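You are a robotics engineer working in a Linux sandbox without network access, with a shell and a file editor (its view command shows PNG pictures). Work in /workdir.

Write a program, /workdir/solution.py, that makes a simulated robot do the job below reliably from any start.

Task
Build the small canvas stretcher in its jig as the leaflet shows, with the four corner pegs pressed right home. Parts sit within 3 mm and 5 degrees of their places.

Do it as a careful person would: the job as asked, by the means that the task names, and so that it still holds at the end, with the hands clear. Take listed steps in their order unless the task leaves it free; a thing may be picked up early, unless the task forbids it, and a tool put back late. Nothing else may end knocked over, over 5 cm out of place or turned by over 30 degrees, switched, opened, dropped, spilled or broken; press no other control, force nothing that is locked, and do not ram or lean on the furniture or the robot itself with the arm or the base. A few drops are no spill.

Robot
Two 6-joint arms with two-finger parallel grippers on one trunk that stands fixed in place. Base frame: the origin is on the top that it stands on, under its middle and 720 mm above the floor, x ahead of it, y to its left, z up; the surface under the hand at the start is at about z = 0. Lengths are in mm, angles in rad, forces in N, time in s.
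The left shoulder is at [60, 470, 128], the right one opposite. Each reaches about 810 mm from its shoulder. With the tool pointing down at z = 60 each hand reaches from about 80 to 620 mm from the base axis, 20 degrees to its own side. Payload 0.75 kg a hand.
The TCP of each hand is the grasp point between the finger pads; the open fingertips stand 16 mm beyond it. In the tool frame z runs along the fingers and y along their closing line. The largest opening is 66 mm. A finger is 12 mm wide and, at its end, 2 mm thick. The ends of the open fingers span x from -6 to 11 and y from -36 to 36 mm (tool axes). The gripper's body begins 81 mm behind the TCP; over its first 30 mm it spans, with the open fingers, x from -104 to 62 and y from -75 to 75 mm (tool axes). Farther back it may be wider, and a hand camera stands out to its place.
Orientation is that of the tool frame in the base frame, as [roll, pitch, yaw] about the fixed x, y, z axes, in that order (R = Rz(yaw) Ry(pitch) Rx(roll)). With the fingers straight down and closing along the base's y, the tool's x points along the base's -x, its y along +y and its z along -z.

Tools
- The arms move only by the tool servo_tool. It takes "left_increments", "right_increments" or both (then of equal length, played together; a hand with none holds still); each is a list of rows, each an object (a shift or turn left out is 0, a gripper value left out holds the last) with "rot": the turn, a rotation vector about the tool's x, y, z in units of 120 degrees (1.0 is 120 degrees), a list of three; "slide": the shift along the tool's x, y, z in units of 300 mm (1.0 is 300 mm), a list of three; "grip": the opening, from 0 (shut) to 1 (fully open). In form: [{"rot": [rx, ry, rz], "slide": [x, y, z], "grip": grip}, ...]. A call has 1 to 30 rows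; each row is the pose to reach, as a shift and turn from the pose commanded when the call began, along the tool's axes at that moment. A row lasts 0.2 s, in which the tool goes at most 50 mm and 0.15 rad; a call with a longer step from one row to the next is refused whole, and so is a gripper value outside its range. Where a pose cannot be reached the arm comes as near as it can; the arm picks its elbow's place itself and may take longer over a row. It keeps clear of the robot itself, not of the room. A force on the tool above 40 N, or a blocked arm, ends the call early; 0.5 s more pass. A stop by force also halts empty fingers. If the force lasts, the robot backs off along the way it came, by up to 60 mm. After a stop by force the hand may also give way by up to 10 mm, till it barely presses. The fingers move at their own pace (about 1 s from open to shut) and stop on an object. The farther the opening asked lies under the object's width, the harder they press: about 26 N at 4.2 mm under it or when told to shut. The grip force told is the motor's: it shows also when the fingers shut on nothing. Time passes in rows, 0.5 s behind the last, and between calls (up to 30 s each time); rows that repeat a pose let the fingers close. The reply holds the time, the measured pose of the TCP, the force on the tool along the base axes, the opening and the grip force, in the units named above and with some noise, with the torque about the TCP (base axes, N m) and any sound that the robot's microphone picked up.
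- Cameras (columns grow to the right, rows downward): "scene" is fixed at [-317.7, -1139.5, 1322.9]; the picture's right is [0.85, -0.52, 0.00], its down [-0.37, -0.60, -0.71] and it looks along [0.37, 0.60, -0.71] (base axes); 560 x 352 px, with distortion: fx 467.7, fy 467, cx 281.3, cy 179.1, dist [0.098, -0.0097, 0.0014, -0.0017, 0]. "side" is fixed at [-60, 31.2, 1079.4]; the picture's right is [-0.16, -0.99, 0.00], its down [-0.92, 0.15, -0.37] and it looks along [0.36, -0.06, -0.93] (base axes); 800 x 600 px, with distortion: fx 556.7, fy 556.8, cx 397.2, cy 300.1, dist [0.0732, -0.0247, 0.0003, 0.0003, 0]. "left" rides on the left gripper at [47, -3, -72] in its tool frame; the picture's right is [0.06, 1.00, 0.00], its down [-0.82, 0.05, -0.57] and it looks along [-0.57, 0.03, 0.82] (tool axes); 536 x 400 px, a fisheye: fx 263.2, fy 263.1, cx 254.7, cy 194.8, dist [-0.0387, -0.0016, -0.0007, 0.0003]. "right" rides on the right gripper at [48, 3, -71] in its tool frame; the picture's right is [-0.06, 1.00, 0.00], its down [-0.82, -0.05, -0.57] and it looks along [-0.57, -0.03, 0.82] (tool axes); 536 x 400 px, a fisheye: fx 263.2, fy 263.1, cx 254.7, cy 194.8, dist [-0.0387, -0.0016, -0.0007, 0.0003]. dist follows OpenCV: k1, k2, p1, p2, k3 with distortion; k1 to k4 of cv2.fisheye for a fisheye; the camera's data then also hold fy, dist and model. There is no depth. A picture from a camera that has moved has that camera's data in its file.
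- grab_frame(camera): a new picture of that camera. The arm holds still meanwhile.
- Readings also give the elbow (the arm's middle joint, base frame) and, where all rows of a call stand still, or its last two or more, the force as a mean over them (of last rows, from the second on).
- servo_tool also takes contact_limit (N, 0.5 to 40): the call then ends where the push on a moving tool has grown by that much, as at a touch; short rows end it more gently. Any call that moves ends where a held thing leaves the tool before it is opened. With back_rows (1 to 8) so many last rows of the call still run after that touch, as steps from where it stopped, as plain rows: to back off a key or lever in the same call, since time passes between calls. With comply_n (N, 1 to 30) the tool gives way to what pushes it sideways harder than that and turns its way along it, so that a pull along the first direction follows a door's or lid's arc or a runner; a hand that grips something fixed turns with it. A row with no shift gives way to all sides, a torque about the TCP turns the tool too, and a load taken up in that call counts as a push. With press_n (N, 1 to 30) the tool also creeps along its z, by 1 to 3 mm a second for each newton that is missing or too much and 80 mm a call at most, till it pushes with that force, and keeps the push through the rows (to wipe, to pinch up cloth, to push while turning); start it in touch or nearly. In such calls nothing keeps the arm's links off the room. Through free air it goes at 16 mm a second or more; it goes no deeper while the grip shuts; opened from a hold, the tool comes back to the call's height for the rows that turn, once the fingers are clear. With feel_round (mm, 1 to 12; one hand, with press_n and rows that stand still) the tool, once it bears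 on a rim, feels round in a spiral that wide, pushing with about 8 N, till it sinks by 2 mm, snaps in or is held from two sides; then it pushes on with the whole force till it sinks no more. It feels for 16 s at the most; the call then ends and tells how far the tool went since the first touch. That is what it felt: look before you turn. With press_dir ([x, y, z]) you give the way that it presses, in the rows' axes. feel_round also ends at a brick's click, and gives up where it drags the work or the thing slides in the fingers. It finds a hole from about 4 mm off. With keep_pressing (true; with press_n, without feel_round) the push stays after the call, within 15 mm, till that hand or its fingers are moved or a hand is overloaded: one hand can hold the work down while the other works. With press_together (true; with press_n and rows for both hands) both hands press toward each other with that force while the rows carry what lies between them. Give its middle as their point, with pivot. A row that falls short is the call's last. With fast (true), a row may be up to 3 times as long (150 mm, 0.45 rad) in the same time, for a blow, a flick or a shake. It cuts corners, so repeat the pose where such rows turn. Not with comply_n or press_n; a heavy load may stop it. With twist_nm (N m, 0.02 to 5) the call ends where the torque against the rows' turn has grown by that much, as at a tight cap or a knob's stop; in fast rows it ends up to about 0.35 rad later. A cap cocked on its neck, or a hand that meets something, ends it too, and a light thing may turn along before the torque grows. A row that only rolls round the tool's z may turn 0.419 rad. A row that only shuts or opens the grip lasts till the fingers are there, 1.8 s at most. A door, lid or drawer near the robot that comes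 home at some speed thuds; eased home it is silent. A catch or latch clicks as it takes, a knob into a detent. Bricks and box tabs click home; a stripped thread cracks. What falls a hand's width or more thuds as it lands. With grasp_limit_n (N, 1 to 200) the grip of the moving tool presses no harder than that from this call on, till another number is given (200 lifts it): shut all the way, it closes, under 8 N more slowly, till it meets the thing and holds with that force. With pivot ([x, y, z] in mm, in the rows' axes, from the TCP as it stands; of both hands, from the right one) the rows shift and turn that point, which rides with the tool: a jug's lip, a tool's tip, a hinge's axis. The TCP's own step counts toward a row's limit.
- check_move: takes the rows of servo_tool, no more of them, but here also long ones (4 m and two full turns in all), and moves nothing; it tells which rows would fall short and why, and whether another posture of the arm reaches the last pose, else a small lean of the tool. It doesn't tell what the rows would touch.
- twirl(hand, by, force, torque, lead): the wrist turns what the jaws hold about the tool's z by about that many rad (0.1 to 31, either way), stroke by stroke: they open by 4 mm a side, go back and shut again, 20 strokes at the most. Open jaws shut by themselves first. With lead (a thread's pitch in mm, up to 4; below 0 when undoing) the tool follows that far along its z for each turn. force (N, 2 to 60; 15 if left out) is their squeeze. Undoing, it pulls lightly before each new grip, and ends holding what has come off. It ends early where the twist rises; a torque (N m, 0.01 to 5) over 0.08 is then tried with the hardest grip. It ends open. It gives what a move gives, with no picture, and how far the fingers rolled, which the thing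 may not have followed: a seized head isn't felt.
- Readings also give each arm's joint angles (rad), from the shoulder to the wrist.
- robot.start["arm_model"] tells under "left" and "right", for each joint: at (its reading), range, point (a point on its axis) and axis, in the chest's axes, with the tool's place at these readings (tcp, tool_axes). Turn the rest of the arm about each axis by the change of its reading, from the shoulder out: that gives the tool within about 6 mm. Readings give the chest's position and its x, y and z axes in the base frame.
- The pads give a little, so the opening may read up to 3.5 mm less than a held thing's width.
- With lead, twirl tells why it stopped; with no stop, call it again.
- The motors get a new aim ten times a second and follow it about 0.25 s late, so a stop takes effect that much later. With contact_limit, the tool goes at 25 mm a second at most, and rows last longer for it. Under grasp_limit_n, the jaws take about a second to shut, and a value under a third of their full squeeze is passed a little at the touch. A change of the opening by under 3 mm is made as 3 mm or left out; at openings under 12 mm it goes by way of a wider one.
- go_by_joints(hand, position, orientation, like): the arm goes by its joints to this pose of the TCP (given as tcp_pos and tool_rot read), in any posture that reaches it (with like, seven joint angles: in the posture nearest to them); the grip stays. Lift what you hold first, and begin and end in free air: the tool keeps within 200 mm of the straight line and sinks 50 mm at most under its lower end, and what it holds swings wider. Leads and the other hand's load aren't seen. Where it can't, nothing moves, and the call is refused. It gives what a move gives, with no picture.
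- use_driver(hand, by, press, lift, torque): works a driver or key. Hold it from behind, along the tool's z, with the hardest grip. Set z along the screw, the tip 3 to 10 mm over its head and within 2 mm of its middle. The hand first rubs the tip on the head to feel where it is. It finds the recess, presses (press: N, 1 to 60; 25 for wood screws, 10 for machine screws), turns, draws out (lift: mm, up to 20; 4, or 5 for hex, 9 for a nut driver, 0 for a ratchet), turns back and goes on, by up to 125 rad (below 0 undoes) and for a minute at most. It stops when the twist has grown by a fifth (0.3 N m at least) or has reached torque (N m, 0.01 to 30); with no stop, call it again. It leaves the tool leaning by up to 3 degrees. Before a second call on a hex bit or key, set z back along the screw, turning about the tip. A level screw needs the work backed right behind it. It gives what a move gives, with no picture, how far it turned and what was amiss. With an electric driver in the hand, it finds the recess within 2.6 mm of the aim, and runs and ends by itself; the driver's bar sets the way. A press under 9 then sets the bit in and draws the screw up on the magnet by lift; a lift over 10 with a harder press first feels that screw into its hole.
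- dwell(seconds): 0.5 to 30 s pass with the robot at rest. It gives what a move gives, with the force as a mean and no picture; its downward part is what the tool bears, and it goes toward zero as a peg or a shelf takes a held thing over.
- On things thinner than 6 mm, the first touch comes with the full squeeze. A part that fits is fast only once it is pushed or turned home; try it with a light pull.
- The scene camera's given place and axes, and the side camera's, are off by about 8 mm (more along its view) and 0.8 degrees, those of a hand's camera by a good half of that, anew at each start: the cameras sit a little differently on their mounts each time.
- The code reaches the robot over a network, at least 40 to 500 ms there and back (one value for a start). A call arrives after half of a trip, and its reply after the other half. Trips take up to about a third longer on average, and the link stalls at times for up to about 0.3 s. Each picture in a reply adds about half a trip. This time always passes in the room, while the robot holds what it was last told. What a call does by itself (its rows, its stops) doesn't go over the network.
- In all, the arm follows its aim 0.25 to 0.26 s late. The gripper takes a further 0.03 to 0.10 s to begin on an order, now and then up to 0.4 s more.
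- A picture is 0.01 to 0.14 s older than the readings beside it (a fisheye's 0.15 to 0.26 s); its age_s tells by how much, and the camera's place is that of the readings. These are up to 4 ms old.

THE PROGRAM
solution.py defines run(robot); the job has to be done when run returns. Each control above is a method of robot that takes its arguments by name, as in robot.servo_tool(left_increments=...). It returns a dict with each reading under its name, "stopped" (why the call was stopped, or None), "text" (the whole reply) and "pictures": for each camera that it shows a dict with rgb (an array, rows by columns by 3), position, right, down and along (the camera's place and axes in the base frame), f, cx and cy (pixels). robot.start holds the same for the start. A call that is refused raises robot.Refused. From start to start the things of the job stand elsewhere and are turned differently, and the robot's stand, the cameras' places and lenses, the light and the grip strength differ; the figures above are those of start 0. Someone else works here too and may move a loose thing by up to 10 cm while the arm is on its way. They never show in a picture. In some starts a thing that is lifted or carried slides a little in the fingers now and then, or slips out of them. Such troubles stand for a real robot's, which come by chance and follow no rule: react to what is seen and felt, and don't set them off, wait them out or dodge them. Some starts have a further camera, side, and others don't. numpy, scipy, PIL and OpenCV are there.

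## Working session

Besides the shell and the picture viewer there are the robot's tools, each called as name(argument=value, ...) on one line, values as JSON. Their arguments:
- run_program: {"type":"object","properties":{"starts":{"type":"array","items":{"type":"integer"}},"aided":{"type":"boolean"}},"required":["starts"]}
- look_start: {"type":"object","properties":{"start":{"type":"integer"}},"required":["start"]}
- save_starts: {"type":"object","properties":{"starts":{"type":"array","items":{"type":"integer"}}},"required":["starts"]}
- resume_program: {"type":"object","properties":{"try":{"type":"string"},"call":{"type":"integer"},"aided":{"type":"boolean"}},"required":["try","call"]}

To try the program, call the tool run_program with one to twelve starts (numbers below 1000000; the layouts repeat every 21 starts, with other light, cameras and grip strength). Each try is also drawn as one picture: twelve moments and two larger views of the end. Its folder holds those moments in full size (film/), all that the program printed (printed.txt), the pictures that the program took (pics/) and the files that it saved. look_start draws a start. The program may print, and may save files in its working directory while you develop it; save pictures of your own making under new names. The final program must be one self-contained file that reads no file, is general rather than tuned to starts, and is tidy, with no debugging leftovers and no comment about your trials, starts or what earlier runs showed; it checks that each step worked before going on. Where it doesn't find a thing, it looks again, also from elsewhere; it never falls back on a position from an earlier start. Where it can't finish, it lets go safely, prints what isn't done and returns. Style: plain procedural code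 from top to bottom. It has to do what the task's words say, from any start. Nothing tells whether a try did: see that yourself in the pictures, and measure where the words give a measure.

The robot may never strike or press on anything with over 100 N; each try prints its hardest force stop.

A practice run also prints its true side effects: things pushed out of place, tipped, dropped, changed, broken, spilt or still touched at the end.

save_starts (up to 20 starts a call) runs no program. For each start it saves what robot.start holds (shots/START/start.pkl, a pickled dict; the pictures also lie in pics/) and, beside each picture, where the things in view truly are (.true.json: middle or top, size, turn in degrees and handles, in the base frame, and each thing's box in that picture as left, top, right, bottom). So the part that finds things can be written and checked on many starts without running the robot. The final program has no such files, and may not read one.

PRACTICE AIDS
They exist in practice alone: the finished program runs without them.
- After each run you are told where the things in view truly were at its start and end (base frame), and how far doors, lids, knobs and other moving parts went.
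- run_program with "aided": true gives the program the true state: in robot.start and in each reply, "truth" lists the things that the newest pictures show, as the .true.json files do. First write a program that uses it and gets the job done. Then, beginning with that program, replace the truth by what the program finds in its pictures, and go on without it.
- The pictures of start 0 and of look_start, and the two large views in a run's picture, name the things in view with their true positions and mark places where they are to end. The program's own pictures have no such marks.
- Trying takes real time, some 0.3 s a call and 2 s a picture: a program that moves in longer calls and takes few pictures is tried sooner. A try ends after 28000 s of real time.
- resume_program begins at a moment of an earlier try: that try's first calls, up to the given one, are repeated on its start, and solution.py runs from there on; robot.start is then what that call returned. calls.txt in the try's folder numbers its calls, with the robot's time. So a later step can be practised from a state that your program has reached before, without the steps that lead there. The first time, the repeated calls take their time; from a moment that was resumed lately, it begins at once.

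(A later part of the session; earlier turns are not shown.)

```bash
cd /workdir/src && cat c_edges.py e_fit.py
```

```text
# ---------------------------------------------------------------- pictures

def to_pixels(lens, points):
    fx, fy, cx, cy, k = lens
    r = np.maximum(np.hypot(points[..., 0], points[..., 1]), 1e-9)
    angle = np.arctan2(r, points[..., 2])
    scale = angle * np.polyval([k[3], k[2], k[1], k[0], 1], angle ** 2) / r
    return np.stack([fx * points[..., 0] * scale + cx, fy * points[..., 1] * scale + cy], -1)


def to_rays(lens, pixels):
    fx, fy, cx, cy, k = lens
    x, y = (pixels[..., 0] - cx) / fx, (pixels[..., 1] - cy) / fy
    angle = r = np.maximum(np.hypot(x, y), 1e-9)
    for _ in range(5):
        angle = r / np.polyval([k[3], k[2], k[1], k[0], 1], angle ** 2)
    return np.stack([x / r * np.sin(angle), y / r * np.sin(angle), np.cos(angle)], -1)


def sample(image, pixels):
    """The image at these pixels (rows by columns by 2)."""
    return cv2.remap(image, pixels.astype(np.float32), None, cv2.INTER_LINEAR, borderMode=cv2.BORDER_REPLICATE)


def make_view(picture):
    """A hand camera's picture: shade and hue, and behind them brightness and red less blue in linear light."""
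    rgb = np.asarray(picture["rgb"], np.float32)
    lens = (picture["f"], picture["fy"], picture["cx"], picture["cy"], list(picture["dist"]))
    light = cv2.GaussianBlur((rgb / 255) ** 2.2, (0, 0), 0.7)
    red, bright, blue = light[..., 0], light @ np.float32([0.3, 0.55, 0.15]), light[..., 2]
    shade, hue = np.log(bright + 0.01), np.log((red + 0.01) / (blue + 0.01))
    return dict(rgb=rgb, lens=lens, shade=shade, hue=hue, tint=np.dstack([shade, hue, bright, red - blue]))


def finger_outline(opening, side):
    """A finger's outline as its hand's camera sees it (tool axes): from the knuckle over the tip to the root."""
    return (np.array([(14.55, 17.6, -20), (7.43, 1.9, 16), (7.43, 0, 16), (-2.43, 0, 16), (-11.15, 2.4, -8),
                      (-21.1, 5.15, -35), (-32, 8.2, -65)]) + (0, opening / 2, 0)) * (1, side, 1)


def mark_room(view, mount, opening):
    """For each pixel, how far it is from the gripper and from the rim of the lens."""
    rows, columns = view["rgb"].shape[:2]
    free = np.zeros((rows, columns), np.uint8)
    cv2.circle(free, np.int32(view["lens"][2:4]), int(0.98 * view["lens"][0]), 1, -1)
    free[[0, -1]] = free[:, [0, -1]] = 0
    outlines = [np.array([(-17, -150, -60), (-17, 0, -60), (-17, 150, -60), (-17, 150, -120), (-17, -150, -120)])]
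    for side in (-1, 1):
        line = finger_outline(opening, side)
        outlines.append(np.r_[line[:1] + [(0, 150 * side, 0), (0, 12 * side, 0)], line, line[-1:] + (0, 150 * side, 0)])
    for line in outlines:
        line = np.concatenate([np.linspace(a, b, 8) for a, b in zip(line, line[1:])])
        cv2.fillPoly(free, [np.int32(np.round(to_pixels(view["lens"], carry(inverse(mount), line))))], 0)
    view["room"] = cv2.distanceTransform(free, cv2.DIST_L2, 3)


def cast(rays, bodies):
    """What camera rays meet first among bodies (shape, pose in the camera): depth, body, face, paint, sideways."""
    depth = np.full(len(rays), 1e5)
    body, face = np.full(len(rays), -1), np.zeros(len(rays))
    paint, sideways = np.full(len(rays), TABLE), np.zeros(len(rays), int)
    for number, (shape, T) in enumerate(bodies):
        eye, ways = -T[:3, :3].T @ T[:3, 3], rays @ T[:3, :3]
        for normals, offsets, faces, colour, middle, radius in shape["solids"]:
            gap = np.linalg.norm(middle - eye)
            near = np.flatnonzero(ways @ (middle - eye) > (np.sqrt(gap ** 2 - radius ** 2) if gap > radius else -gap))
            if not len(near):
                continue
            slope = ways[near] @ normals.T + 1e-12
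            reach = (offsets - normals @ eye) / slope
            entries = np.where(slope < 0, reach, -1e9)
            side, entry = entries.argmax(1), entries.max(1)
            met = (entry > 0) & (entry < np.where(slope > 0, reach, 1e9).min(1)) & (entry < depth[near] - 1e-6)
            near, side = near[met], side[met]
            depth[near], body[near], face[near], paint[near] = entry[met], number, faces[side], colour
            sideways[near] = np.abs(normals[side, 2]) < 0.5
        mine = np.flatnonzero(body == number)
        spots = eye + ways[mine] * depth[mine, None]
        for x, y, r, z in shape["bores"]:
            inside = mine[(np.hypot(spots[:, 0] - x, spots[:, 1] - y) < r) & (np.abs(spots[:, 2] - z) < 0.01)]
            face[inside], paint[inside] = 0.5, BORE
    return depth, body, face, paint, sideways


def edge_points(shape, T):
    """The shape's edges, with the flanks of its rods as the camera sees them."""
    points, tangents = [shape["points"]], [shape["tangents"]]
    eye = inverse(T)[:3, 3]
    for x, y, r, z0, z1, _ in shape["rods"]:
        gap = np.hypot(eye[0] - x, eye[1] - y)
        heights = np.arange(z0 + 0.75, z1, 1.5)
        for sign in (-1, 1) if gap > 1.5 * r else ():
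            angle = np.arctan2(eye[1] - y, eye[0] - x) + sign * np.arccos(r / gap)
            points.append(np.outer(heights, UP) + (x + r * np.cos(angle), y + r * np.sin(angle), 0))
            tangents.append(np.tile(UP, (len(heights), 1)))
    return np.concatenate(points), np.concatenate(tangents)


def clear_edges(view, bodies, wanted, clear=3.0):
    """Points on the wanted bodies' edges that lie in plain sight, with the step in tint to expect across each."""
    lens, found = view["lens"], []
    for number in wanted:
        shape, T = bodies[number]
        points, tangents = edge_points(shape, T)
        seen = carry(T, points)
        pixels = to_pixels(lens, seen)
        along = to_pixels(lens, seen + tangents @ T[:3, :3].T) - pixels
        keep = (sample(view["room"], pixels[None])[0] > 4.5) & (seen[:, 2] > 5) & (np.linalg.norm(along, axis=1) > 0.15)
        found.append(np.c_[np.full(len(points), number), points, pixels, unit(along) @ [[0, 1], [-1, 0]],
                           np.linalg.norm(seen, axis=1), np.abs(tangents[:, np.ptp(points, axis=0).argmax()])][keep])
    found = np.concatenate(found)
    pixels, across = found[:, 4:6], found[:, 6:8]
    probes = pixels + across * np.array([-clear, -0.4, 0.4, clear])[:, None, None]
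    depth, body, face, paint, sideways = (a.reshape(4, -1) for a in cast(to_rays(lens, probes).reshape(-1, 3), bodies))
    same = (body[1:] == body[:-1]) & (face[1:] == face[:-1])
    own = (body[1:3] == found[:, 0]) & (np.abs(depth[1:3] - found[:, 8]) < 3 + 0.015 * found[:, 8])
    contrast = TINT[paint[2], sideways[2]] - TINT[paint[1], sideways[1]]
    keep = same[0] & ~same[1] & same[2] & own.any(0) & (np.abs(contrast).max(1) > 0.3)
    keep = np.flatnonzero(keep)
    cells = np.c_[found[keep, 0], np.floor(pixels[keep] / 2.5)]
    keep = keep[np.unique(cells, axis=0, return_index=True)[1]]
    return dict(body=found[keep, 0].astype(int), point=found[keep, 1:4], pixel=pixels[keep], across=across[keep],
                contrast=contrast[keep], crease=(paint[1] == paint[2])[keep], crosswise=found[keep, 9] < 0.8)


def edge_peaks(view, pixels, across, contrast, reach):
    """The three best steps across each edge point: how far off (pixels), and how strong in the way expected."""
    offsets = np.arange(-2 * np.ceil(reach) - 4, 2 * np.ceil(reach) + 5) / 2
    line = pixels[:, None] + across[:, None] * offsets[:, None]
    aside = (across @ [[0, -1], [1, 0]])[:, None]
    profile = sum(sample(view["tint"], line + k * aside) for k in (-1, 0, 1)) / 3
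    steep = np.linalg.norm(profile[:, 3:-1, 2:] - profile[:, 1:-3, 2:], axis=2)
    before, peak, after = steep[:, :-2], steep[:, 1:-1], steep[:, 2:]
    where = offsets[3:-3] + 0.25 * (before - after) / np.minimum(before - 2 * peak + after, -1e-6)
    rise = ((profile[:, 6:, :2] - profile[:, :-6, :2]) * (1, 1.5) * unit(contrast)[:, None]).sum(2)
    strength = np.where((peak > before) & (peak >= after) & (np.abs(where) <= reach), np.maximum(rise, 0), 0)
    best = np.argsort(-strength, axis=1)[:, :3]
    return np.take_along_axis(where, best, 1), np.take_along_axis(strength, best, 1)


def edge_slopes(lens, T, points, across):
    """Pixels of a body's points, and how they move across their edges with a small step of that body."""
    seen = carry(T, points)
    pixels = to_pixels(lens, seen)
    push = np.stack([((to_pixels(lens, seen + 0.01 * axis) - pixels) * across).sum(1) / 0.01
                     for axis in T[:3, :3].T], 1)
    return pixels, np.c_[push, np.cross(points, push)]


# ---------------------------------------------------------------- fitting shapes to a picture

# Standard deviations of what the joints leave unexplained in a camera's pose.
CAMERA_PLAY = np.array([0.4, 0.4, 0.4, 0.002, 0.002, 0.002])


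def finger_edges(lens, mount, opening):
    """Points on both fingers' outlines, their pixels, and the way out of the fingers there."""
    points, tangents = [], []
    for side in (-1, 1):
        line = finger_outline(opening, side)
        for first, count in ((0, 14), (2, 6), (3, 10), (4, 10)):
            along = line[first + 1] - line[first]
            points.append(line[first] + np.outer(np.linspace(0.15, 0.85, count), along))
            tangents.append(np.tile(unit(along) * side, (count, 1)))
    points, tangents = np.concatenate(points), np.concatenate(tangents)
    pixels = to_pixels(lens, carry(inverse(mount), points))
    return points, pixels, unit(to_pixels(lens, carry(inverse(mount), points + tangents)) - pixels) @ [[0, 1], [-1, 0]]


def fit_mount(mount, views):
    """Where the camera sits on its hand, from the outline of the fingers in these views."""
    shifts = np.stack(np.meshgrid(np.arange(-15, 16), np.arange(-12, 13), np.arange(-24, 25, 2)), -1).reshape(-1, 3)
    score = 0
    for view in views:
        points, _, across = finger_edges(view["lens"], mount, view["opening"])
        pixels = to_pixels(view["lens"], carry(inverse(mount), points[::3] - shifts[:, None]))
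        rise = sample(view["shade"], pixels + 2.5 * across[::3]) - sample(view["shade"], pixels - 2.5 * across[::3])
        score = score + np.clip(rise, -0.3, 0.8).mean(1)

    def moved(step):
        return pose(step[:3]) @ mount @ pose(axes=turn(step[3:]))

    def misses(step):
        gaps = [((to_pixels(lens, carry(inverse(moved(step)), points)) - pixels) * across).sum(1) / 0.3
                for lens, points, pixels, across in marks]
        return np.concatenate(gaps + [step / (5, 5, 8, 0.006, 0.006, 0.006)])

    step = np.r_[shifts[score.argmax()], 0.0, 0, 0]
    for reach in (4.0, 2.0):
        marks = []
        for view in views:
            points, pixels, across = finger_edges(view["lens"], moved(step), view["opening"])
            where, strength = edge_peaks(view, pixels, across, np.tile((1.0, 0), (len(points), 1)), reach)
            good = strength[:, 0] > 0.25
            marks.append((view["lens"], points[good], (pixels + across * where[:, :1])[good], across[good]))
        step = least_squares(misses, step, loss="soft_l1", x_scale="jac").x
    return moved(step)


def camera_spread(arm, read, doubt):
    """The covariance of the camera's pose, in its own axes, for joints with this doubt."""
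    slopes = joint_slopes(arm["hand"], read + arm["offset"], arm["mount"])
    return slopes @ (doubt + np.diag(JOINT_PLAY ** 2)) @ slopes.T + np.diag(CAMERA_PLAY ** 2)


def fit_view(view, camera, spread, things, spreads, reaches, held=None):
    """Bring the camera and some of the things onto the picture's edges.

    spreads maps a thing's number to the covariance of its pose, or to None for a landmark; other things only hide
    what is behind them. Thing number held rides with the camera. Gives the camera, the things' poses, for each thing
    its count of edge points, the share of them that fit and that share among its crosswise edges, and last the
    weight of the landmarks on the camera's pose.
    """
    free = [number for number, own in spreads.items() if own is not None]
    priors = [camera] + [inverse(camera) @ things[n]["pose"] if n == held else things[n]["pose"] for n in free]
    stiffness = block_diag(*[np.linalg.inv(own) for own in [spread] + [spreads[n] for n in free]])
    state = list(priors)

    def in_camera(number):
        T = state[1 + free.index(number)] if number in free else things[number]["pose"]
        return T if number == held else inverse(state[0]) @ T

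    for reach in reaches:
        edges = clear_edges(view, [(KIT[thing["kind"]], in_camera(n)) for n, thing in enumerate(things)], spreads)
        edges = {key: values[~edges["crease"] | (reach <= 4)] for key, values in edges.items()}
        body, across = edges["body"], edges["across"]
        if not len(body):
            return camera, [thing["pose"] for thing in things], {n: (0, 0.0, 0.0) for n in spreads}, np.zeros((6, 6))
        where, strength = edge_peaks(view, edges["pixel"], across, edges["contrast"], reach)
        sure = (strength > 0.13) * (np.minimum(strength, 0.6) / (np.minimum(strength[:, :1], 0.6) + 1e-6)) ** 1.5
        for sweep in range(5):
            slopes, shift, depth = np.zeros((len(body), len(stiffness))), np.zeros(len(body)), np.ones(len(body))
            for number in set(body):
                own, T = body == number, in_camera(number)
                seen = carry(T, edges["point"][own])
                pixels, push = edge_slopes(view["lens"], np.eye(4), seen, across[own])
                shift[own], depth[own] = ((pixels - edges["pixel"][own]) * across[own]).sum(1), np.linalg.norm(seen, axis=1)
                if number != held:
                    slopes[own, :6] = -push
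                if number in free:
                    first, push = 6 + 6 * free.index(number), push[:, :3] @ T[:3, :3]
                    slopes[own, first:first + 6] = np.c_[push, np.cross(edges["point"][own], push)]
            noise = np.hypot(0.35, 50 / depth)
            gaps = where - shift[:, None]
            trust = sure / (1 + (gaps / np.maximum(noise, reach / 2 / (1 + sweep))[:, None]) ** 2)
            best = trust.argmax(1)[:, None]
            gap = np.take_along_axis(gaps, best, 1)[:, 0]
            weight = np.take_along_axis(trust, best, 1)[:, 0] / noise ** 2 / 6
            drift = np.concatenate([step_of(inverse(prior) @ T) for prior, T in zip(priors, state)])
            steps = np.linalg.solve(slopes.T @ (slopes * weight[:, None]) + stiffness,
                                    slopes.T @ (weight * gap) - stiffness @ drift)
            state = [T @ nudge(step) for T, step in zip(state, steps.reshape(-1, 6))]
    fitting = ((np.abs(gaps) < 2.2 * noise[:, None]) & (sure > 0.3)).any(1)
    marks = ~np.isin(body, free)
    view["fit"] = dict(edges, fitting=fitting, pixel=edges["pixel"] + across * shift[:, None])
    shares = {n: ((body == n).sum(), fitting[body == n].sum() / max(1, (body == n).sum()),
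                  np.r_[fitting[(body == n) & edges["crosswise"]], 1, 1].mean()) for n in spreads}
    return (state[0], [state[0] @ in_camera(n) for n in range(len(things))], shares,
            slopes[marks, :6].T @ (slopes[marks, :6] * weight[marks, None]))


def note_sight(arm, view, camera, jig, weight):
    """Keep what a picture of the jig says about the arm's joints."""
    spread = np.linalg.inv(weight + np.diag([1e-3] * 3 + [10] * 3)) + camera_spread(arm, view["read"], np.zeros((6, 6)))
    arm["sights"].append((view["read"], inverse(jig) @ camera, np.linalg.cholesky(np.linalg.inv(spread)).T))


def calibrate(arms, jig):
    """The joints' errors and the jig's pose that best explain all sights of it."""
    def misses(x):
        found = [x[3:] / np.tile(JOINT_ERROR, len(arms))]
        for arm, offset in zip(arms, x[3:].reshape(-1, 6)):
            found += [scale @ step_of(inverse(flat(x[0], x[1], 0, x[2]) @ camera)
                                      @ tool_pose(arm["hand"], read + offset) @ arm["mount"])
                      for read, camera, scale in arm["sights"]]
        return np.concatenate(found)

    start = np.concatenate([[jig[0, 3], jig[1, 3], yaw_of(jig)]] + [arm["offset"] for arm in arms])
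    fit = least_squares(misses, start, loss="soft_l1", f_scale=2, x_scale=np.r_[1, 1, np.full(len(start) - 2, 0.003)], ftol=1e-4)
    slopes = fit.jac[:, 3:]
    doubt = np.linalg.inv(slopes.T @ slopes)
    for number, arm in enumerate(arms):
        own = slice(6 * number, 6 * number + 6)
        arm.update(offset=fit.x[3:][own], doubt=doubt[own, own], local=np.zeros(6))
    return flat(fit.x[0], fit.x[1], 0, fit.x[2])


def seen_from_above(view, camera, channel, grid):
    """A channel of the picture at a grid of places, and where these are in plain sight."""
    pixels = to_pixels(view["lens"], carry(inverse(camera), grid))
    return sample(view[channel], pixels), sample(view["room"], pixels) > 2


def place_grid(middle, half, cell, z):
    steps = np.arange(-half, half + cell / 2, cell)
    x, y = np.meshgrid(middle[0] + steps, middle[1] + steps, indexing="ij")
    return np.stack([x, y, np.full(x.shape, float(z))], -1)


def search_jig(view, camera):
    """The jig's pose and the camera's, from the cold plate and its warm blocks; the camera may be off by degrees."""
    spots, patterns = place_grid((0, 0), 216, 4, 0), []
    for yaw in np.arange(-15, 16, 3) * DEG:
        x, y = np.abs(spots @ about_z(yaw))[..., :2].transpose(2, 0, 1)
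        blocks = ((x > 86) & (y > 116) & ((x > 120) | (y > 150))) | ((x > 77) & (x < 90) & (y > 85) & (y < 112))
        plate, near = (x < 137.5) & (y < 167.5), (x < 160) & (y < 190)
        pattern = np.where(plate, np.where(blocks & (x < 134) & (y < 164), 3, -0.3 - 0.7 * ((x > 115) | (y > 145))), near)
        patterns.append((yaw, np.float32(pattern - pattern[near].mean() * near)))
    grid, guesses = place_grid((320, 0), 420, 4, 14), []
    for tilt in [(a * DEG, b * DEG, 0) for a in range(-9, 10, 3) for b in range(-9, 10, 3) if a * a + b * b < 100]:
        tilted = pose(camera[:3, 3], turn(tilt) @ camera[:3, :3])
        hue, clear = seen_from_above(view, tilted, "hue", grid)
        hue = np.float32(np.clip(hue - np.percentile(hue[clear], 8) - 0.3, -0.2, 0.2) * clear)
        for yaw, pattern in patterns:
            score = cv2.matchTemplate(hue, pattern, cv2.TM_CCORR)
            i, j = np.unravel_index(score.argmax(), score.shape)
            guesses.append((score[i, j], flat(*grid[i + 54, j + 54, :2], 0, yaw), tilted))
    spread = np.diag([15, 15, 15, 0.05, 0.05, 0.05]) ** 2
    for _, jig, tilted in sorted(guesses, key=lambda guess: -guess[0])[:6]:
        fitted, _, shares, weight = fit_view(view, tilted, spread, [dict(kind="jig", pose=jig)], {0: None}, (12, 12, 8, 5, 3, 2))
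        if shares[0][0] > 150 and shares[0][1] > 0.72:
            return jig, fitted, weight
    return None
```

```bash
cd /workdir/src && cat h_look.py i_pick.py j_seat.py
```

```text
# ---------------------------------------------------------------- moving about and looking

def over_table(arm, swing, radius, z, spin=0.0, lean=0.0):
    """A tool pose at this radius from the arm's shoulder, swung (degrees) from straight ahead toward the other arm."""
    inward = -DEG if arm["hand"] == "left" else DEG
    place = SHOULDER[arm["hand"]] * (1, 1, 0) + about_z(swing * inward) @ (radius, 0, z)
    return pose(place, downward((swing + spin) * inward, lean * DEG))


def load_of(arm):
    return (arm["load"]["kind"], arm["grip"]) if arm["load"] else None


def check_hold(arm):
    if not arm["width"] - 4 < arm["opening"] < arm["width"] + 2.5:
        raise Setback("the part is not in the fingers")


def travel(robot, scene, arm, T, opening=None):
    """Take the hand through free air to this pose, after parking the other one."""
    for other in scene["arms"]:
        if other is not arm and not other["parked"]:
            park(robot, scene, other)
    arm["parked"] = False
    cross_over(robot, scene, arm, T, opening)


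def cross_over(robot, scene, arm, T, opening):
    cloud, widest = obstacles(scene, arm["load"]), max(arm["opening"], opening or 0)
    for path in itertools.islice(plan_way(arm, joints_now(arm), joints_for(arm["hand"], T), widest, cloud, load_of(arm)), 8):
        if robot_allows(robot, arm, path):
            if not follow(robot, arm, path, 0.7 if arm["load"] else 0.85, opening):
                raise Setback(f"the {arm['hand']} arm was stopped on its way")
            return
    raise Setback(f"no clear way for the {arm['hand']} arm")


def park(robot, scene, arm):
    cross_over(robot, scene, arm, over_table(arm, 0, 270, 240), None)
    arm["parked"] = True


def take_view(robot, arm):
    view = make_view(robot.grab_frame(camera=arm["hand"])["pictures"][arm["hand"]])
    view.update(read=arm["read"], opening=arm["opening"])
    return place_view(arm, view)


def place_view(arm, view):
    """Give a view its camera's pose, as far as the arm is known by now."""
    mark_room(view, arm["mount"], view["opening"])
    view.update(camera=tool_pose(arm["hand"], view["read"] + arm["offset"]) @ arm["mount"],
                spread=camera_spread(arm, view["read"], arm["doubt"]))
    return view


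def get_bearings(robot, scene, arm):
    """Find where the arm's camera sits, where the jig is, and how far off the arm's joints read."""
    for swing, radius, spin in ((58, 400, 0), (45, 400, 10), (70, 380, -10), (58, 330, 0), (50, 410, 60), (66, 400, -60)):
        travel(robot, scene, arm, over_table(arm, swing, radius, 250, spin, -10), 28)
        narrow = take_view(robot, arm)
        set_fingers(robot, arm, FULL_OPENING)
        view = take_view(robot, arm)
        arm["mount"] = fit_mount(arm["drawn_mount"], [narrow, view])
        found = search_jig(place_view(arm, view), view["camera"])
        if found:
            break
    else:
        raise Setback("the jig was not found")
    note_sight(arm, view, found[1], found[0], found[2])
    jig = dict(kind="jig", pose=calibrate([arm], found[0]), seated=True)
    side = 1 if arm["hand"] == "left" else -1
    for x, y, z, heading, lean in ((50, 110, 125, -147, 0), (-115, 20, 125, 23, 0), (-15, 20, 115, -60, 22)):
        T = pose(carry(jig["pose"], (x, y * side, z)), downward(heading * side * DEG, lean * DEG))
        while strain(arm, T) > 1.5:
            T[:2, 3] += 15 * unit(SHOULDER[arm["hand"]][:2] - T[:2, 3])
        travel(robot, scene, arm, T)
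        settle(robot, arm, T)
        view = take_view(robot, arm)
        camera, _, shares, weight = fit_view(view, view["camera"], view["spread"], [jig], {0: None}, (12, 12, 8, 5, 3, 2))
        LOG("bearing", arm["hand"], shares, view=view)
        if shares[0][1] > 0.7:
            note_sight(arm, view, camera, jig["pose"], weight)
            jig["pose"] = calibrate([arm], jig["pose"])
    return jig


def survey_views(robot, scene, arm, jig, round_number):
    """Pictures of an arm's side of the table; each later round takes them from somewhere else."""
    chance, views, cloud = np.random.default_rng(round_number), [], obstacles(scene)
    far = jig[0, 3] + 80
    stands = [(58, 390, 250, 0, -12), (95, 220, 250, 0, -15), (42, 290, 240, 0, -15), (5, 250, 250, 0, -15), (22, far, 230, 0, -10)]
    for stand in stands:
        for _ in range(30):
            T = over_table(arm, *(stand + min(round_number, 1) * chance.uniform((-14, -50, -70, -60, -5), (14, 70, 0, 60, 15))))
            if strain(arm, T) < 2 and clearance(T, FULL_OPENING, cloud) > 30:
                travel(robot, scene, arm, T, FULL_OPENING)
                views.append(take_view(robot, arm))
                break
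    return views


def set_up(robot):
    """Learn both arms, the jig and the room, and find the parts."""
    arms = [make_arm(robot, hand) for hand in HANDS]
    scene = dict(arms=arms, things=[], rounds=1, room=np.concatenate([column((0, 0), 52, 0, 55), column((-20, 0), 50, 55, 500)]))
    for arm in arms:
        renew_aim(robot, arm)
    views = []
    for arm in arms[::-1]:
        jig = get_bearings(robot, scene, arm)
        scene["room"] = room_points(jig["pose"], 40)
        views += [(arm, view) for view in survey_views(robot, scene, arm, jig["pose"], 0)]
    jig["pose"] = calibrate(arms, jig["pose"])
    views = [place_view(arm, view) for arm, view in views]
    scene.update(things=[jig] + find_parts(views, [jig]), room=room_points(jig["pose"], find_leaflet(views, jig["pose"])))
    LOG("found", [(t["kind"], t["pose"][:3, 3].round()) for t in scene["things"]], find_leaflet(views, jig["pose"]), [a["offset"] / DEG for a in arms])
    return scene


def grip_spread(arm, grip):
    """The covariance of a load's pose: it may have shifted along the fingers' faces and swung between them."""
    own = (1.5, 0.5, 0.7, 0.01, 0.015, 0.01) if arm["load"]["kind"] == "peg" else (3, 0.7, 2, 0.025, 0.06, 0.025)
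    axes = block_diag(grip[:3, :3], grip[:3, :3])
    return axes.T @ np.diag(own) ** 2 @ axes


def sureness(shares):
    """One figure for how well a thing fits a picture, lengthwise and crosswise."""
    count, share, crosswise = shares
    return min(share, crosswise + 0.15) * (count >= 10)


def observe(scene, arm, view, thing, spread, reaches):
    """Fit a thing, loose or in the hand, with the jig and what is seated in it as landmarks.

    If the picture bears them out, puts right the thing's pose and the hand's, and gives True.
    """
    if thing is arm["load"]:
        thing["pose"] = view["camera"] @ inverse(arm["mount"]) @ arm["grip"]
    things = [thing] + [other for other in scene["things"] if other is not thing
                        and np.linalg.norm(other["pose"][:3, 3] - thing["pose"][:3, 3]) < 400]
    spreads = {0: spread}
    for number, other in enumerate(things):
        if number and other.get("seated"):
            spreads[number] = None if other["kind"] == "jig" else resting_spread(other, 0.4, 0.003)
        elif number and distance_to(other, thing["pose"][:3, 3]) < 70:
            spreads[number] = resting_spread(other, 3, 0.03)
    camera, poses, shares, _ = fit_view(view, view["camera"], view["spread"], things, spreads, reaches, 0 if thing is arm["load"] else None)
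    LOG("observe", thing["kind"], " ".join("%s:%d/%.2f/%.2f" % (things[n]["kind"][:2], *s) for n, s in shares.items() if s[0] > 20 or n == 0), "cam", step_of(inverse(view["camera"]) @ camera) * D6, "thing", step_of(inverse(thing["pose"]) @ poses[0]) * D6, view=view)
    if sureness(shares[0]) < 0.6:
        return False
    tool = camera @ inverse(arm["mount"])
    arm["local"] = joints_for(arm["hand"], tool) - view["read"] - arm["offset"]
    for number in spreads:
        if things[number].get("seated"):
            things[number]["seen"] = poses[number]
        elif sureness(shares[number]) >= 0.6:
            things[number]["pose"] = poses[number]
    if thing is arm["load"]:
        arm["grip"] = inverse(tool) @ thing["pose"]
    return True


def look_at_load(robot, scene, arm):
    """See how the load sits in the fingers, even if it has slid or swung in them, and where the hand is."""
    check_hold(arm)
    view, thing, fits = take_view(robot, arm), arm["load"], []
    tool, axis = view["camera"] @ inverse(arm["mount"]), np.eye(3)[2 if thing["kind"] == "peg" else 0]
    for swing, slide in itertools.product((0, 8, -8, 16, -16, 26, -26, 38, -38), (0, 7, -7, 16, -16)):
        grip = pose(PAD, about_y(swing * DEG)) @ pose(-PAD) @ arm["taken"] @ pose(slide * axis)
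        _, poses, shares, _ = fit_view(view, view["camera"], view["spread"], [dict(thing, pose=tool @ grip)],
                                       {0: grip_spread(arm, grip)}, (8, 5, 3, 2), 0)
        fits.append((sureness(shares[0]) - abs(swing) / 200 - abs(slide) / 100, inverse(tool) @ poses[0]))
        if fits[0][0] > 0.92 - 1.1 / np.sqrt(shares[0][0] + 1) and len(fits) == 1:
            break
    else:
        arm["taken"] = max(fits, key=lambda fit: fit[0])[1]
        LOG("LOAD SEARCH", fits[0][0], max(fit[0] for fit in fits), step_of(inverse(arm["grip"]) @ arm["taken"]) * D6)
    arm["grip"] = arm["taken"]
    if not observe(scene, arm, view, thing, grip_spread(arm, arm["grip"]), (8, 5, 3, 2)):
        raise Setback(f"the {NAME[thing['kind']]} is not seen in the fingers")


def look_at_resting(robot, scene, arm, thing, doubt):
    """Whether a thing rests within about so many millimetres of where it is thought to be; puts its pose right."""
    return observe(scene, arm, take_view(robot, arm), thing, resting_spread(thing, doubt, 0.03 * doubt if is_lying(thing) else 0.01 * doubt), (14, 10, 6, 3, 2))


# ---------------------------------------------------------------- taking a part and setting it down

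def go_straight(robot, arm, T, pace=0.4, opening=None):
    if not follow(robot, arm, straight(arm, tool_now(arm), T), pace, opening):
        raise Setback(f"the {arm['hand']} arm met something")


def radius_of(arm):
    return np.linalg.norm(tool_now(arm)[:2, 3] - SHOULDER[arm["hand"]][:2])


def dip(robot, arm, depth):
    """Lower the tool by the shoulder alone: friction holds the other joints just as they are."""
    aims = np.tile(arm["aim"], (int(depth / 2) + 4, 1))
    aims[:, 1] = aim_for(arm, joints_now(arm))[1] + DRAG[1] + np.minimum(np.arange(len(aims)) * 2, depth) / radius_of(arm)
    if not play(robot, arm, aims):
        raise Setback(f"the {arm['hand']} arm met something")


def load_miss(arm, goal):
    """How far the load is from a goal: its shift and turn along the base's axes."""
    T = tool_now(arm) @ arm["grip"]
    return np.r_[T[:3, 3] - goal[:3, 3], turn_of(T[:3, :3] @ goal[:3, :3].T)]


def pick(robot, scene, move):
    thing, arm = move["thing"], move["arm"]
    relative = inverse(thing["pose"]) @ move["pick"]
    travel(robot, scene, arm, raised(move["pick"], HOVER), FULL_OPENING)
    settle(robot, arm, raised(move["pick"], HOVER))
    if not look_at_resting(robot, scene, arm, thing, 4):
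        raise Setback(f"a {NAME[thing['kind']]} is not where it was")
    target = thing["pose"] @ relative
    go_straight(robot, arm, raised(target, 24), 0.4, move["opening"])
    settle(robot, arm, raised(target, 24), 2)
    go_straight(robot, arm, target, 0.2)
    LOG("at grasp", tool_now(arm)[:3, 3] - target[:3, 3], arm["force"])
    if tool_now(arm)[2, 3] > target[2, 3] + 0.8:
        dip(robot, arm, tool_now(arm)[2, 3] - target[2, 3])
    arm["width"] = move["width"]
    set_fingers(robot, arm, 0)
    LOG("closed", tool_now(arm)[:3, 3] - target[:3, 3], arm["force"], arm["opening"])
    check_hold(arm)
    arm["grip"] = arm["taken"] = grip_after(thing, tool_now(arm), move["width"])
    arm["load"] = thing
    go_straight(robot, arm, raised(target, 25), 0.15)
    go_straight(robot, arm, above(arm, target, 95))
    LOG("lifted", arm["force"], arm["opening"])
    look_at_load(robot, scene, arm)


def carry_over(robot, scene, arm, goal, entry):
    """Carry the load to high over its goal, and see that it can still be put there as it sits in the fingers."""
    travel(robot, scene, arm, above(arm, goal @ inverse(arm["grip"]), entry + 60))
    look_at_load(robot, scene, arm)
    put = goal @ inverse(arm["grip"])
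    leaving = opening_for(put, arm["width"], obstacles(scene, arm["load"]))
    if not leaving or reach_cost(arm, put) == np.inf:
        raise Setback(f"the {NAME[arm['load']['kind']]} has shifted too far in the fingers")
    return leaving[0]


def let_go(robot, arm, opening):
    """Stop pushing, open the fingers and draw the hand up clear."""
    play(robot, arm, [aim_for(arm, joints_now(arm))] * 2)
    set_fingers(robot, arm, opening)
    arm["load"] = None
    start = tool_now(arm)
    go_straight(robot, arm, raised(start, 25), 0.2)
    go_straight(robot, arm, raised(start, HOVER))


def set_down(robot, scene, arm, goal):
    """Rest the load at a stopover."""
    thing = arm["load"]
    leaving = carry_over(robot, scene, arm, goal, 10)
    for height in (25, 9):
        go_straight(robot, arm, raised(goal, height) @ inverse(arm["grip"]), 0.3)
        settle(robot, arm, raised(goal, height) @ inverse(arm["grip"]))
        look_at_load(robot, scene, arm)
    for beyond in (4, 8):
        dip(robot, arm, load_miss(arm, goal)[2] + beyond)
        LOG("set down", load_miss(arm, goal) * D6, arm["force"])
        if load_miss(arm, goal)[2] > 2.5 - beyond:
            break
    thing["pose"] = pose(load_miss(arm, goal)[:3] * (1, 1, 0)) @ goal
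    let_go(robot, arm, leaving)


# ---------------------------------------------------------------- seating a part

# How high over its seat a part first meets what guides it, and how far from its middle.
ENTRY = dict(long=17.5, short=17.5, cross=18, peg=18, brace=16)
SPAN = dict(long=100, short=80, cross=80, peg=0, brace=42)


def as_seen(scene, kind, place):
    """A place in the jig, moved along with the hole or the dowels that the last picture showed there."""
    guides = [(carry(thing["pose"], (x, y, z)), carry(thing.get("seen", thing["pose"]), (x, y, z)))
              for thing in scene["things"] if thing.get("seated") and kind in ("peg", "brace")
              for x, y, z in [(b[0], b[1], b[3]) for b in KIT[thing["kind"]]["bores"] if thing["kind"] == "short" and kind == "peg"]
              + [(r[0], r[1], r[4]) for r in KIT[thing["kind"]]["rods"] if thing["kind"] != "peg" and kind == "brace"]]
    shifts = [seen - drawn for drawn, seen in guides if np.linalg.norm(drawn[:2] - place[:2, 3]) < 50]
    return pose(np.mean(shifts, 0)) @ place if shifts else place


def line_up(robot, scene, arm, place):
    """Hold the load just over its seat, so that a dip of the shoulder takes it in; gives the seat as it was seen."""
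    kind = arm["load"]["kind"]
    for step in range(6):
        goal = as_seen(scene, kind, place)
        entering = raised(goal, ENTRY[kind]) @ inverse(arm["grip"])
        mouth = pose((*goal[:2, 3], 46 if kind == "brace" else 30))
        miss = step_of(inverse(mouth) @ tool_now(arm) @ inverse(entering) @ mouth)
        slopes = joint_slopes(arm["hand"], joints_now(arm), inverse(entering) @ mouth)
        after_dip = np.eye(6) - np.outer(slopes[:, 1] / slopes[2, 1], np.eye(6)[2])
        left = after_dip @ miss
        aside = np.linalg.norm(left[[0, 1, 5]] * (1, 1, SPAN[kind]))
        LOG("line up", step, left * D6, "height", miss[2], "goal", goal[:3, 3] - place[:3, 3])
        if aside > 3.5 or np.linalg.norm(left[3:5]) > 1.3 * DEG or not 1 < miss[2] < 13:
            q = joints_for(arm["hand"], entering) - np.eye(6)[1] * (7 if miss[2] < 30 else 20) / radius_of(arm)
            go_straight(robot, arm, tool_pose(arm["hand"], q), 0.3)
            settle(robot, arm, tool_pose(arm["hand"], q))
        elif aside > (0.5 if kind in ("peg", "brace") else 1.0) and step < 5:
            trim = np.linalg.solve((after_dip @ slopes)[[0, 1, 5], 3:], -left[[0, 1, 5]])
            shake(robot, arm, arm["aim"] + np.r_[0, 0, 0, trim], DEAD_BAND * (0, 0, 0, 1, 1, 1))
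        else:
            return goal
        look_at_load(robot, scene, arm)
    raise Setback(f"the {NAME[kind]} could not be lined up")


def work_in(robot, arm, goal):
    """Dip the load into its guides, then wiggle it down to its seat."""
    kind = arm["load"]["kind"]
    dip(robot, arm, load_miss(arm, goal)[2] - ENTRY[kind] + 5)
    LOG("poke", load_miss(arm, goal) * D6, arm["force"])
    beat = np.arange(18)[:, None] * (1.1, 0, 1.1, 1.1, 1.1, 1.7) + np.pi / 2 * np.array((0, 0, 1, 0, 1, 0))
    for stroke in range(4):
        height = load_miss(arm, goal)[2]
        if height < 1.2:
            break
        aim = aim_for(arm, joints_for(arm["hand"], raised(goal, max(height - 7, -4)) @ inverse(arm["grip"])))
        aim[1] += 0.6 * DEAD_BAND[1]
        if not play(robot, arm, [*(aim + (1.2 + 0.3 * stroke) * DEAD_BAND * np.sin(beat)), aim, aim]):
            raise Setback(f"the {NAME[kind]} is stuck")
        LOG("wiggle", load_miss(arm, goal) * D6, arm["force"])


def press_home(robot, arm, goal):
    for depth in (10, 20, 30):
        dip(robot, arm, depth)
        LOG("press", depth, load_miss(arm, goal) * D6, arm["force"], DEV["last"]["text"][-200:])


def is_seated(thing, place):
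    off = step_of(inverse(place) @ thing["pose"])
    LOG("seated?", off * D6)
    return np.linalg.norm(off[:3]) < 3.5 and np.linalg.norm(off[3:5]) < (5 if thing["kind"] == "peg" else 1.8) * DEG


def seat(robot, scene, arm, place):
    thing = arm["load"]
    kind = thing["kind"]
    for _ in range(3):
        leaving = carry_over(robot, scene, arm, place, ENTRY[kind])
        goal = line_up(robot, scene, arm, place)
        work_in(robot, arm, goal)
        if kind == "peg" and load_miss(arm, goal)[2] < 14:
            press_home(robot, arm, goal)
        look_at_load(robot, scene, arm)
        if is_seated(thing, place):
            break
        go_straight(robot, arm, raised(tool_now(arm), 45), 0.2)
    else:
        raise Setback(f"the {NAME[kind]} does not go in")
    let_go(robot, arm, leaving)
    set_fingers(robot, arm, FULL_OPENING)
    if not (observe(scene, arm, take_view(robot, arm), thing, np.diag([2, 2, 2, 0.02, 0.02, 0.02]) ** 2, (8, 5, 3, 2)) and is_seated(thing, place)):
        raise Setback(f"the {NAME[kind]} did not stay in its seat")
    thing.update(pose=place, seated=True)
```

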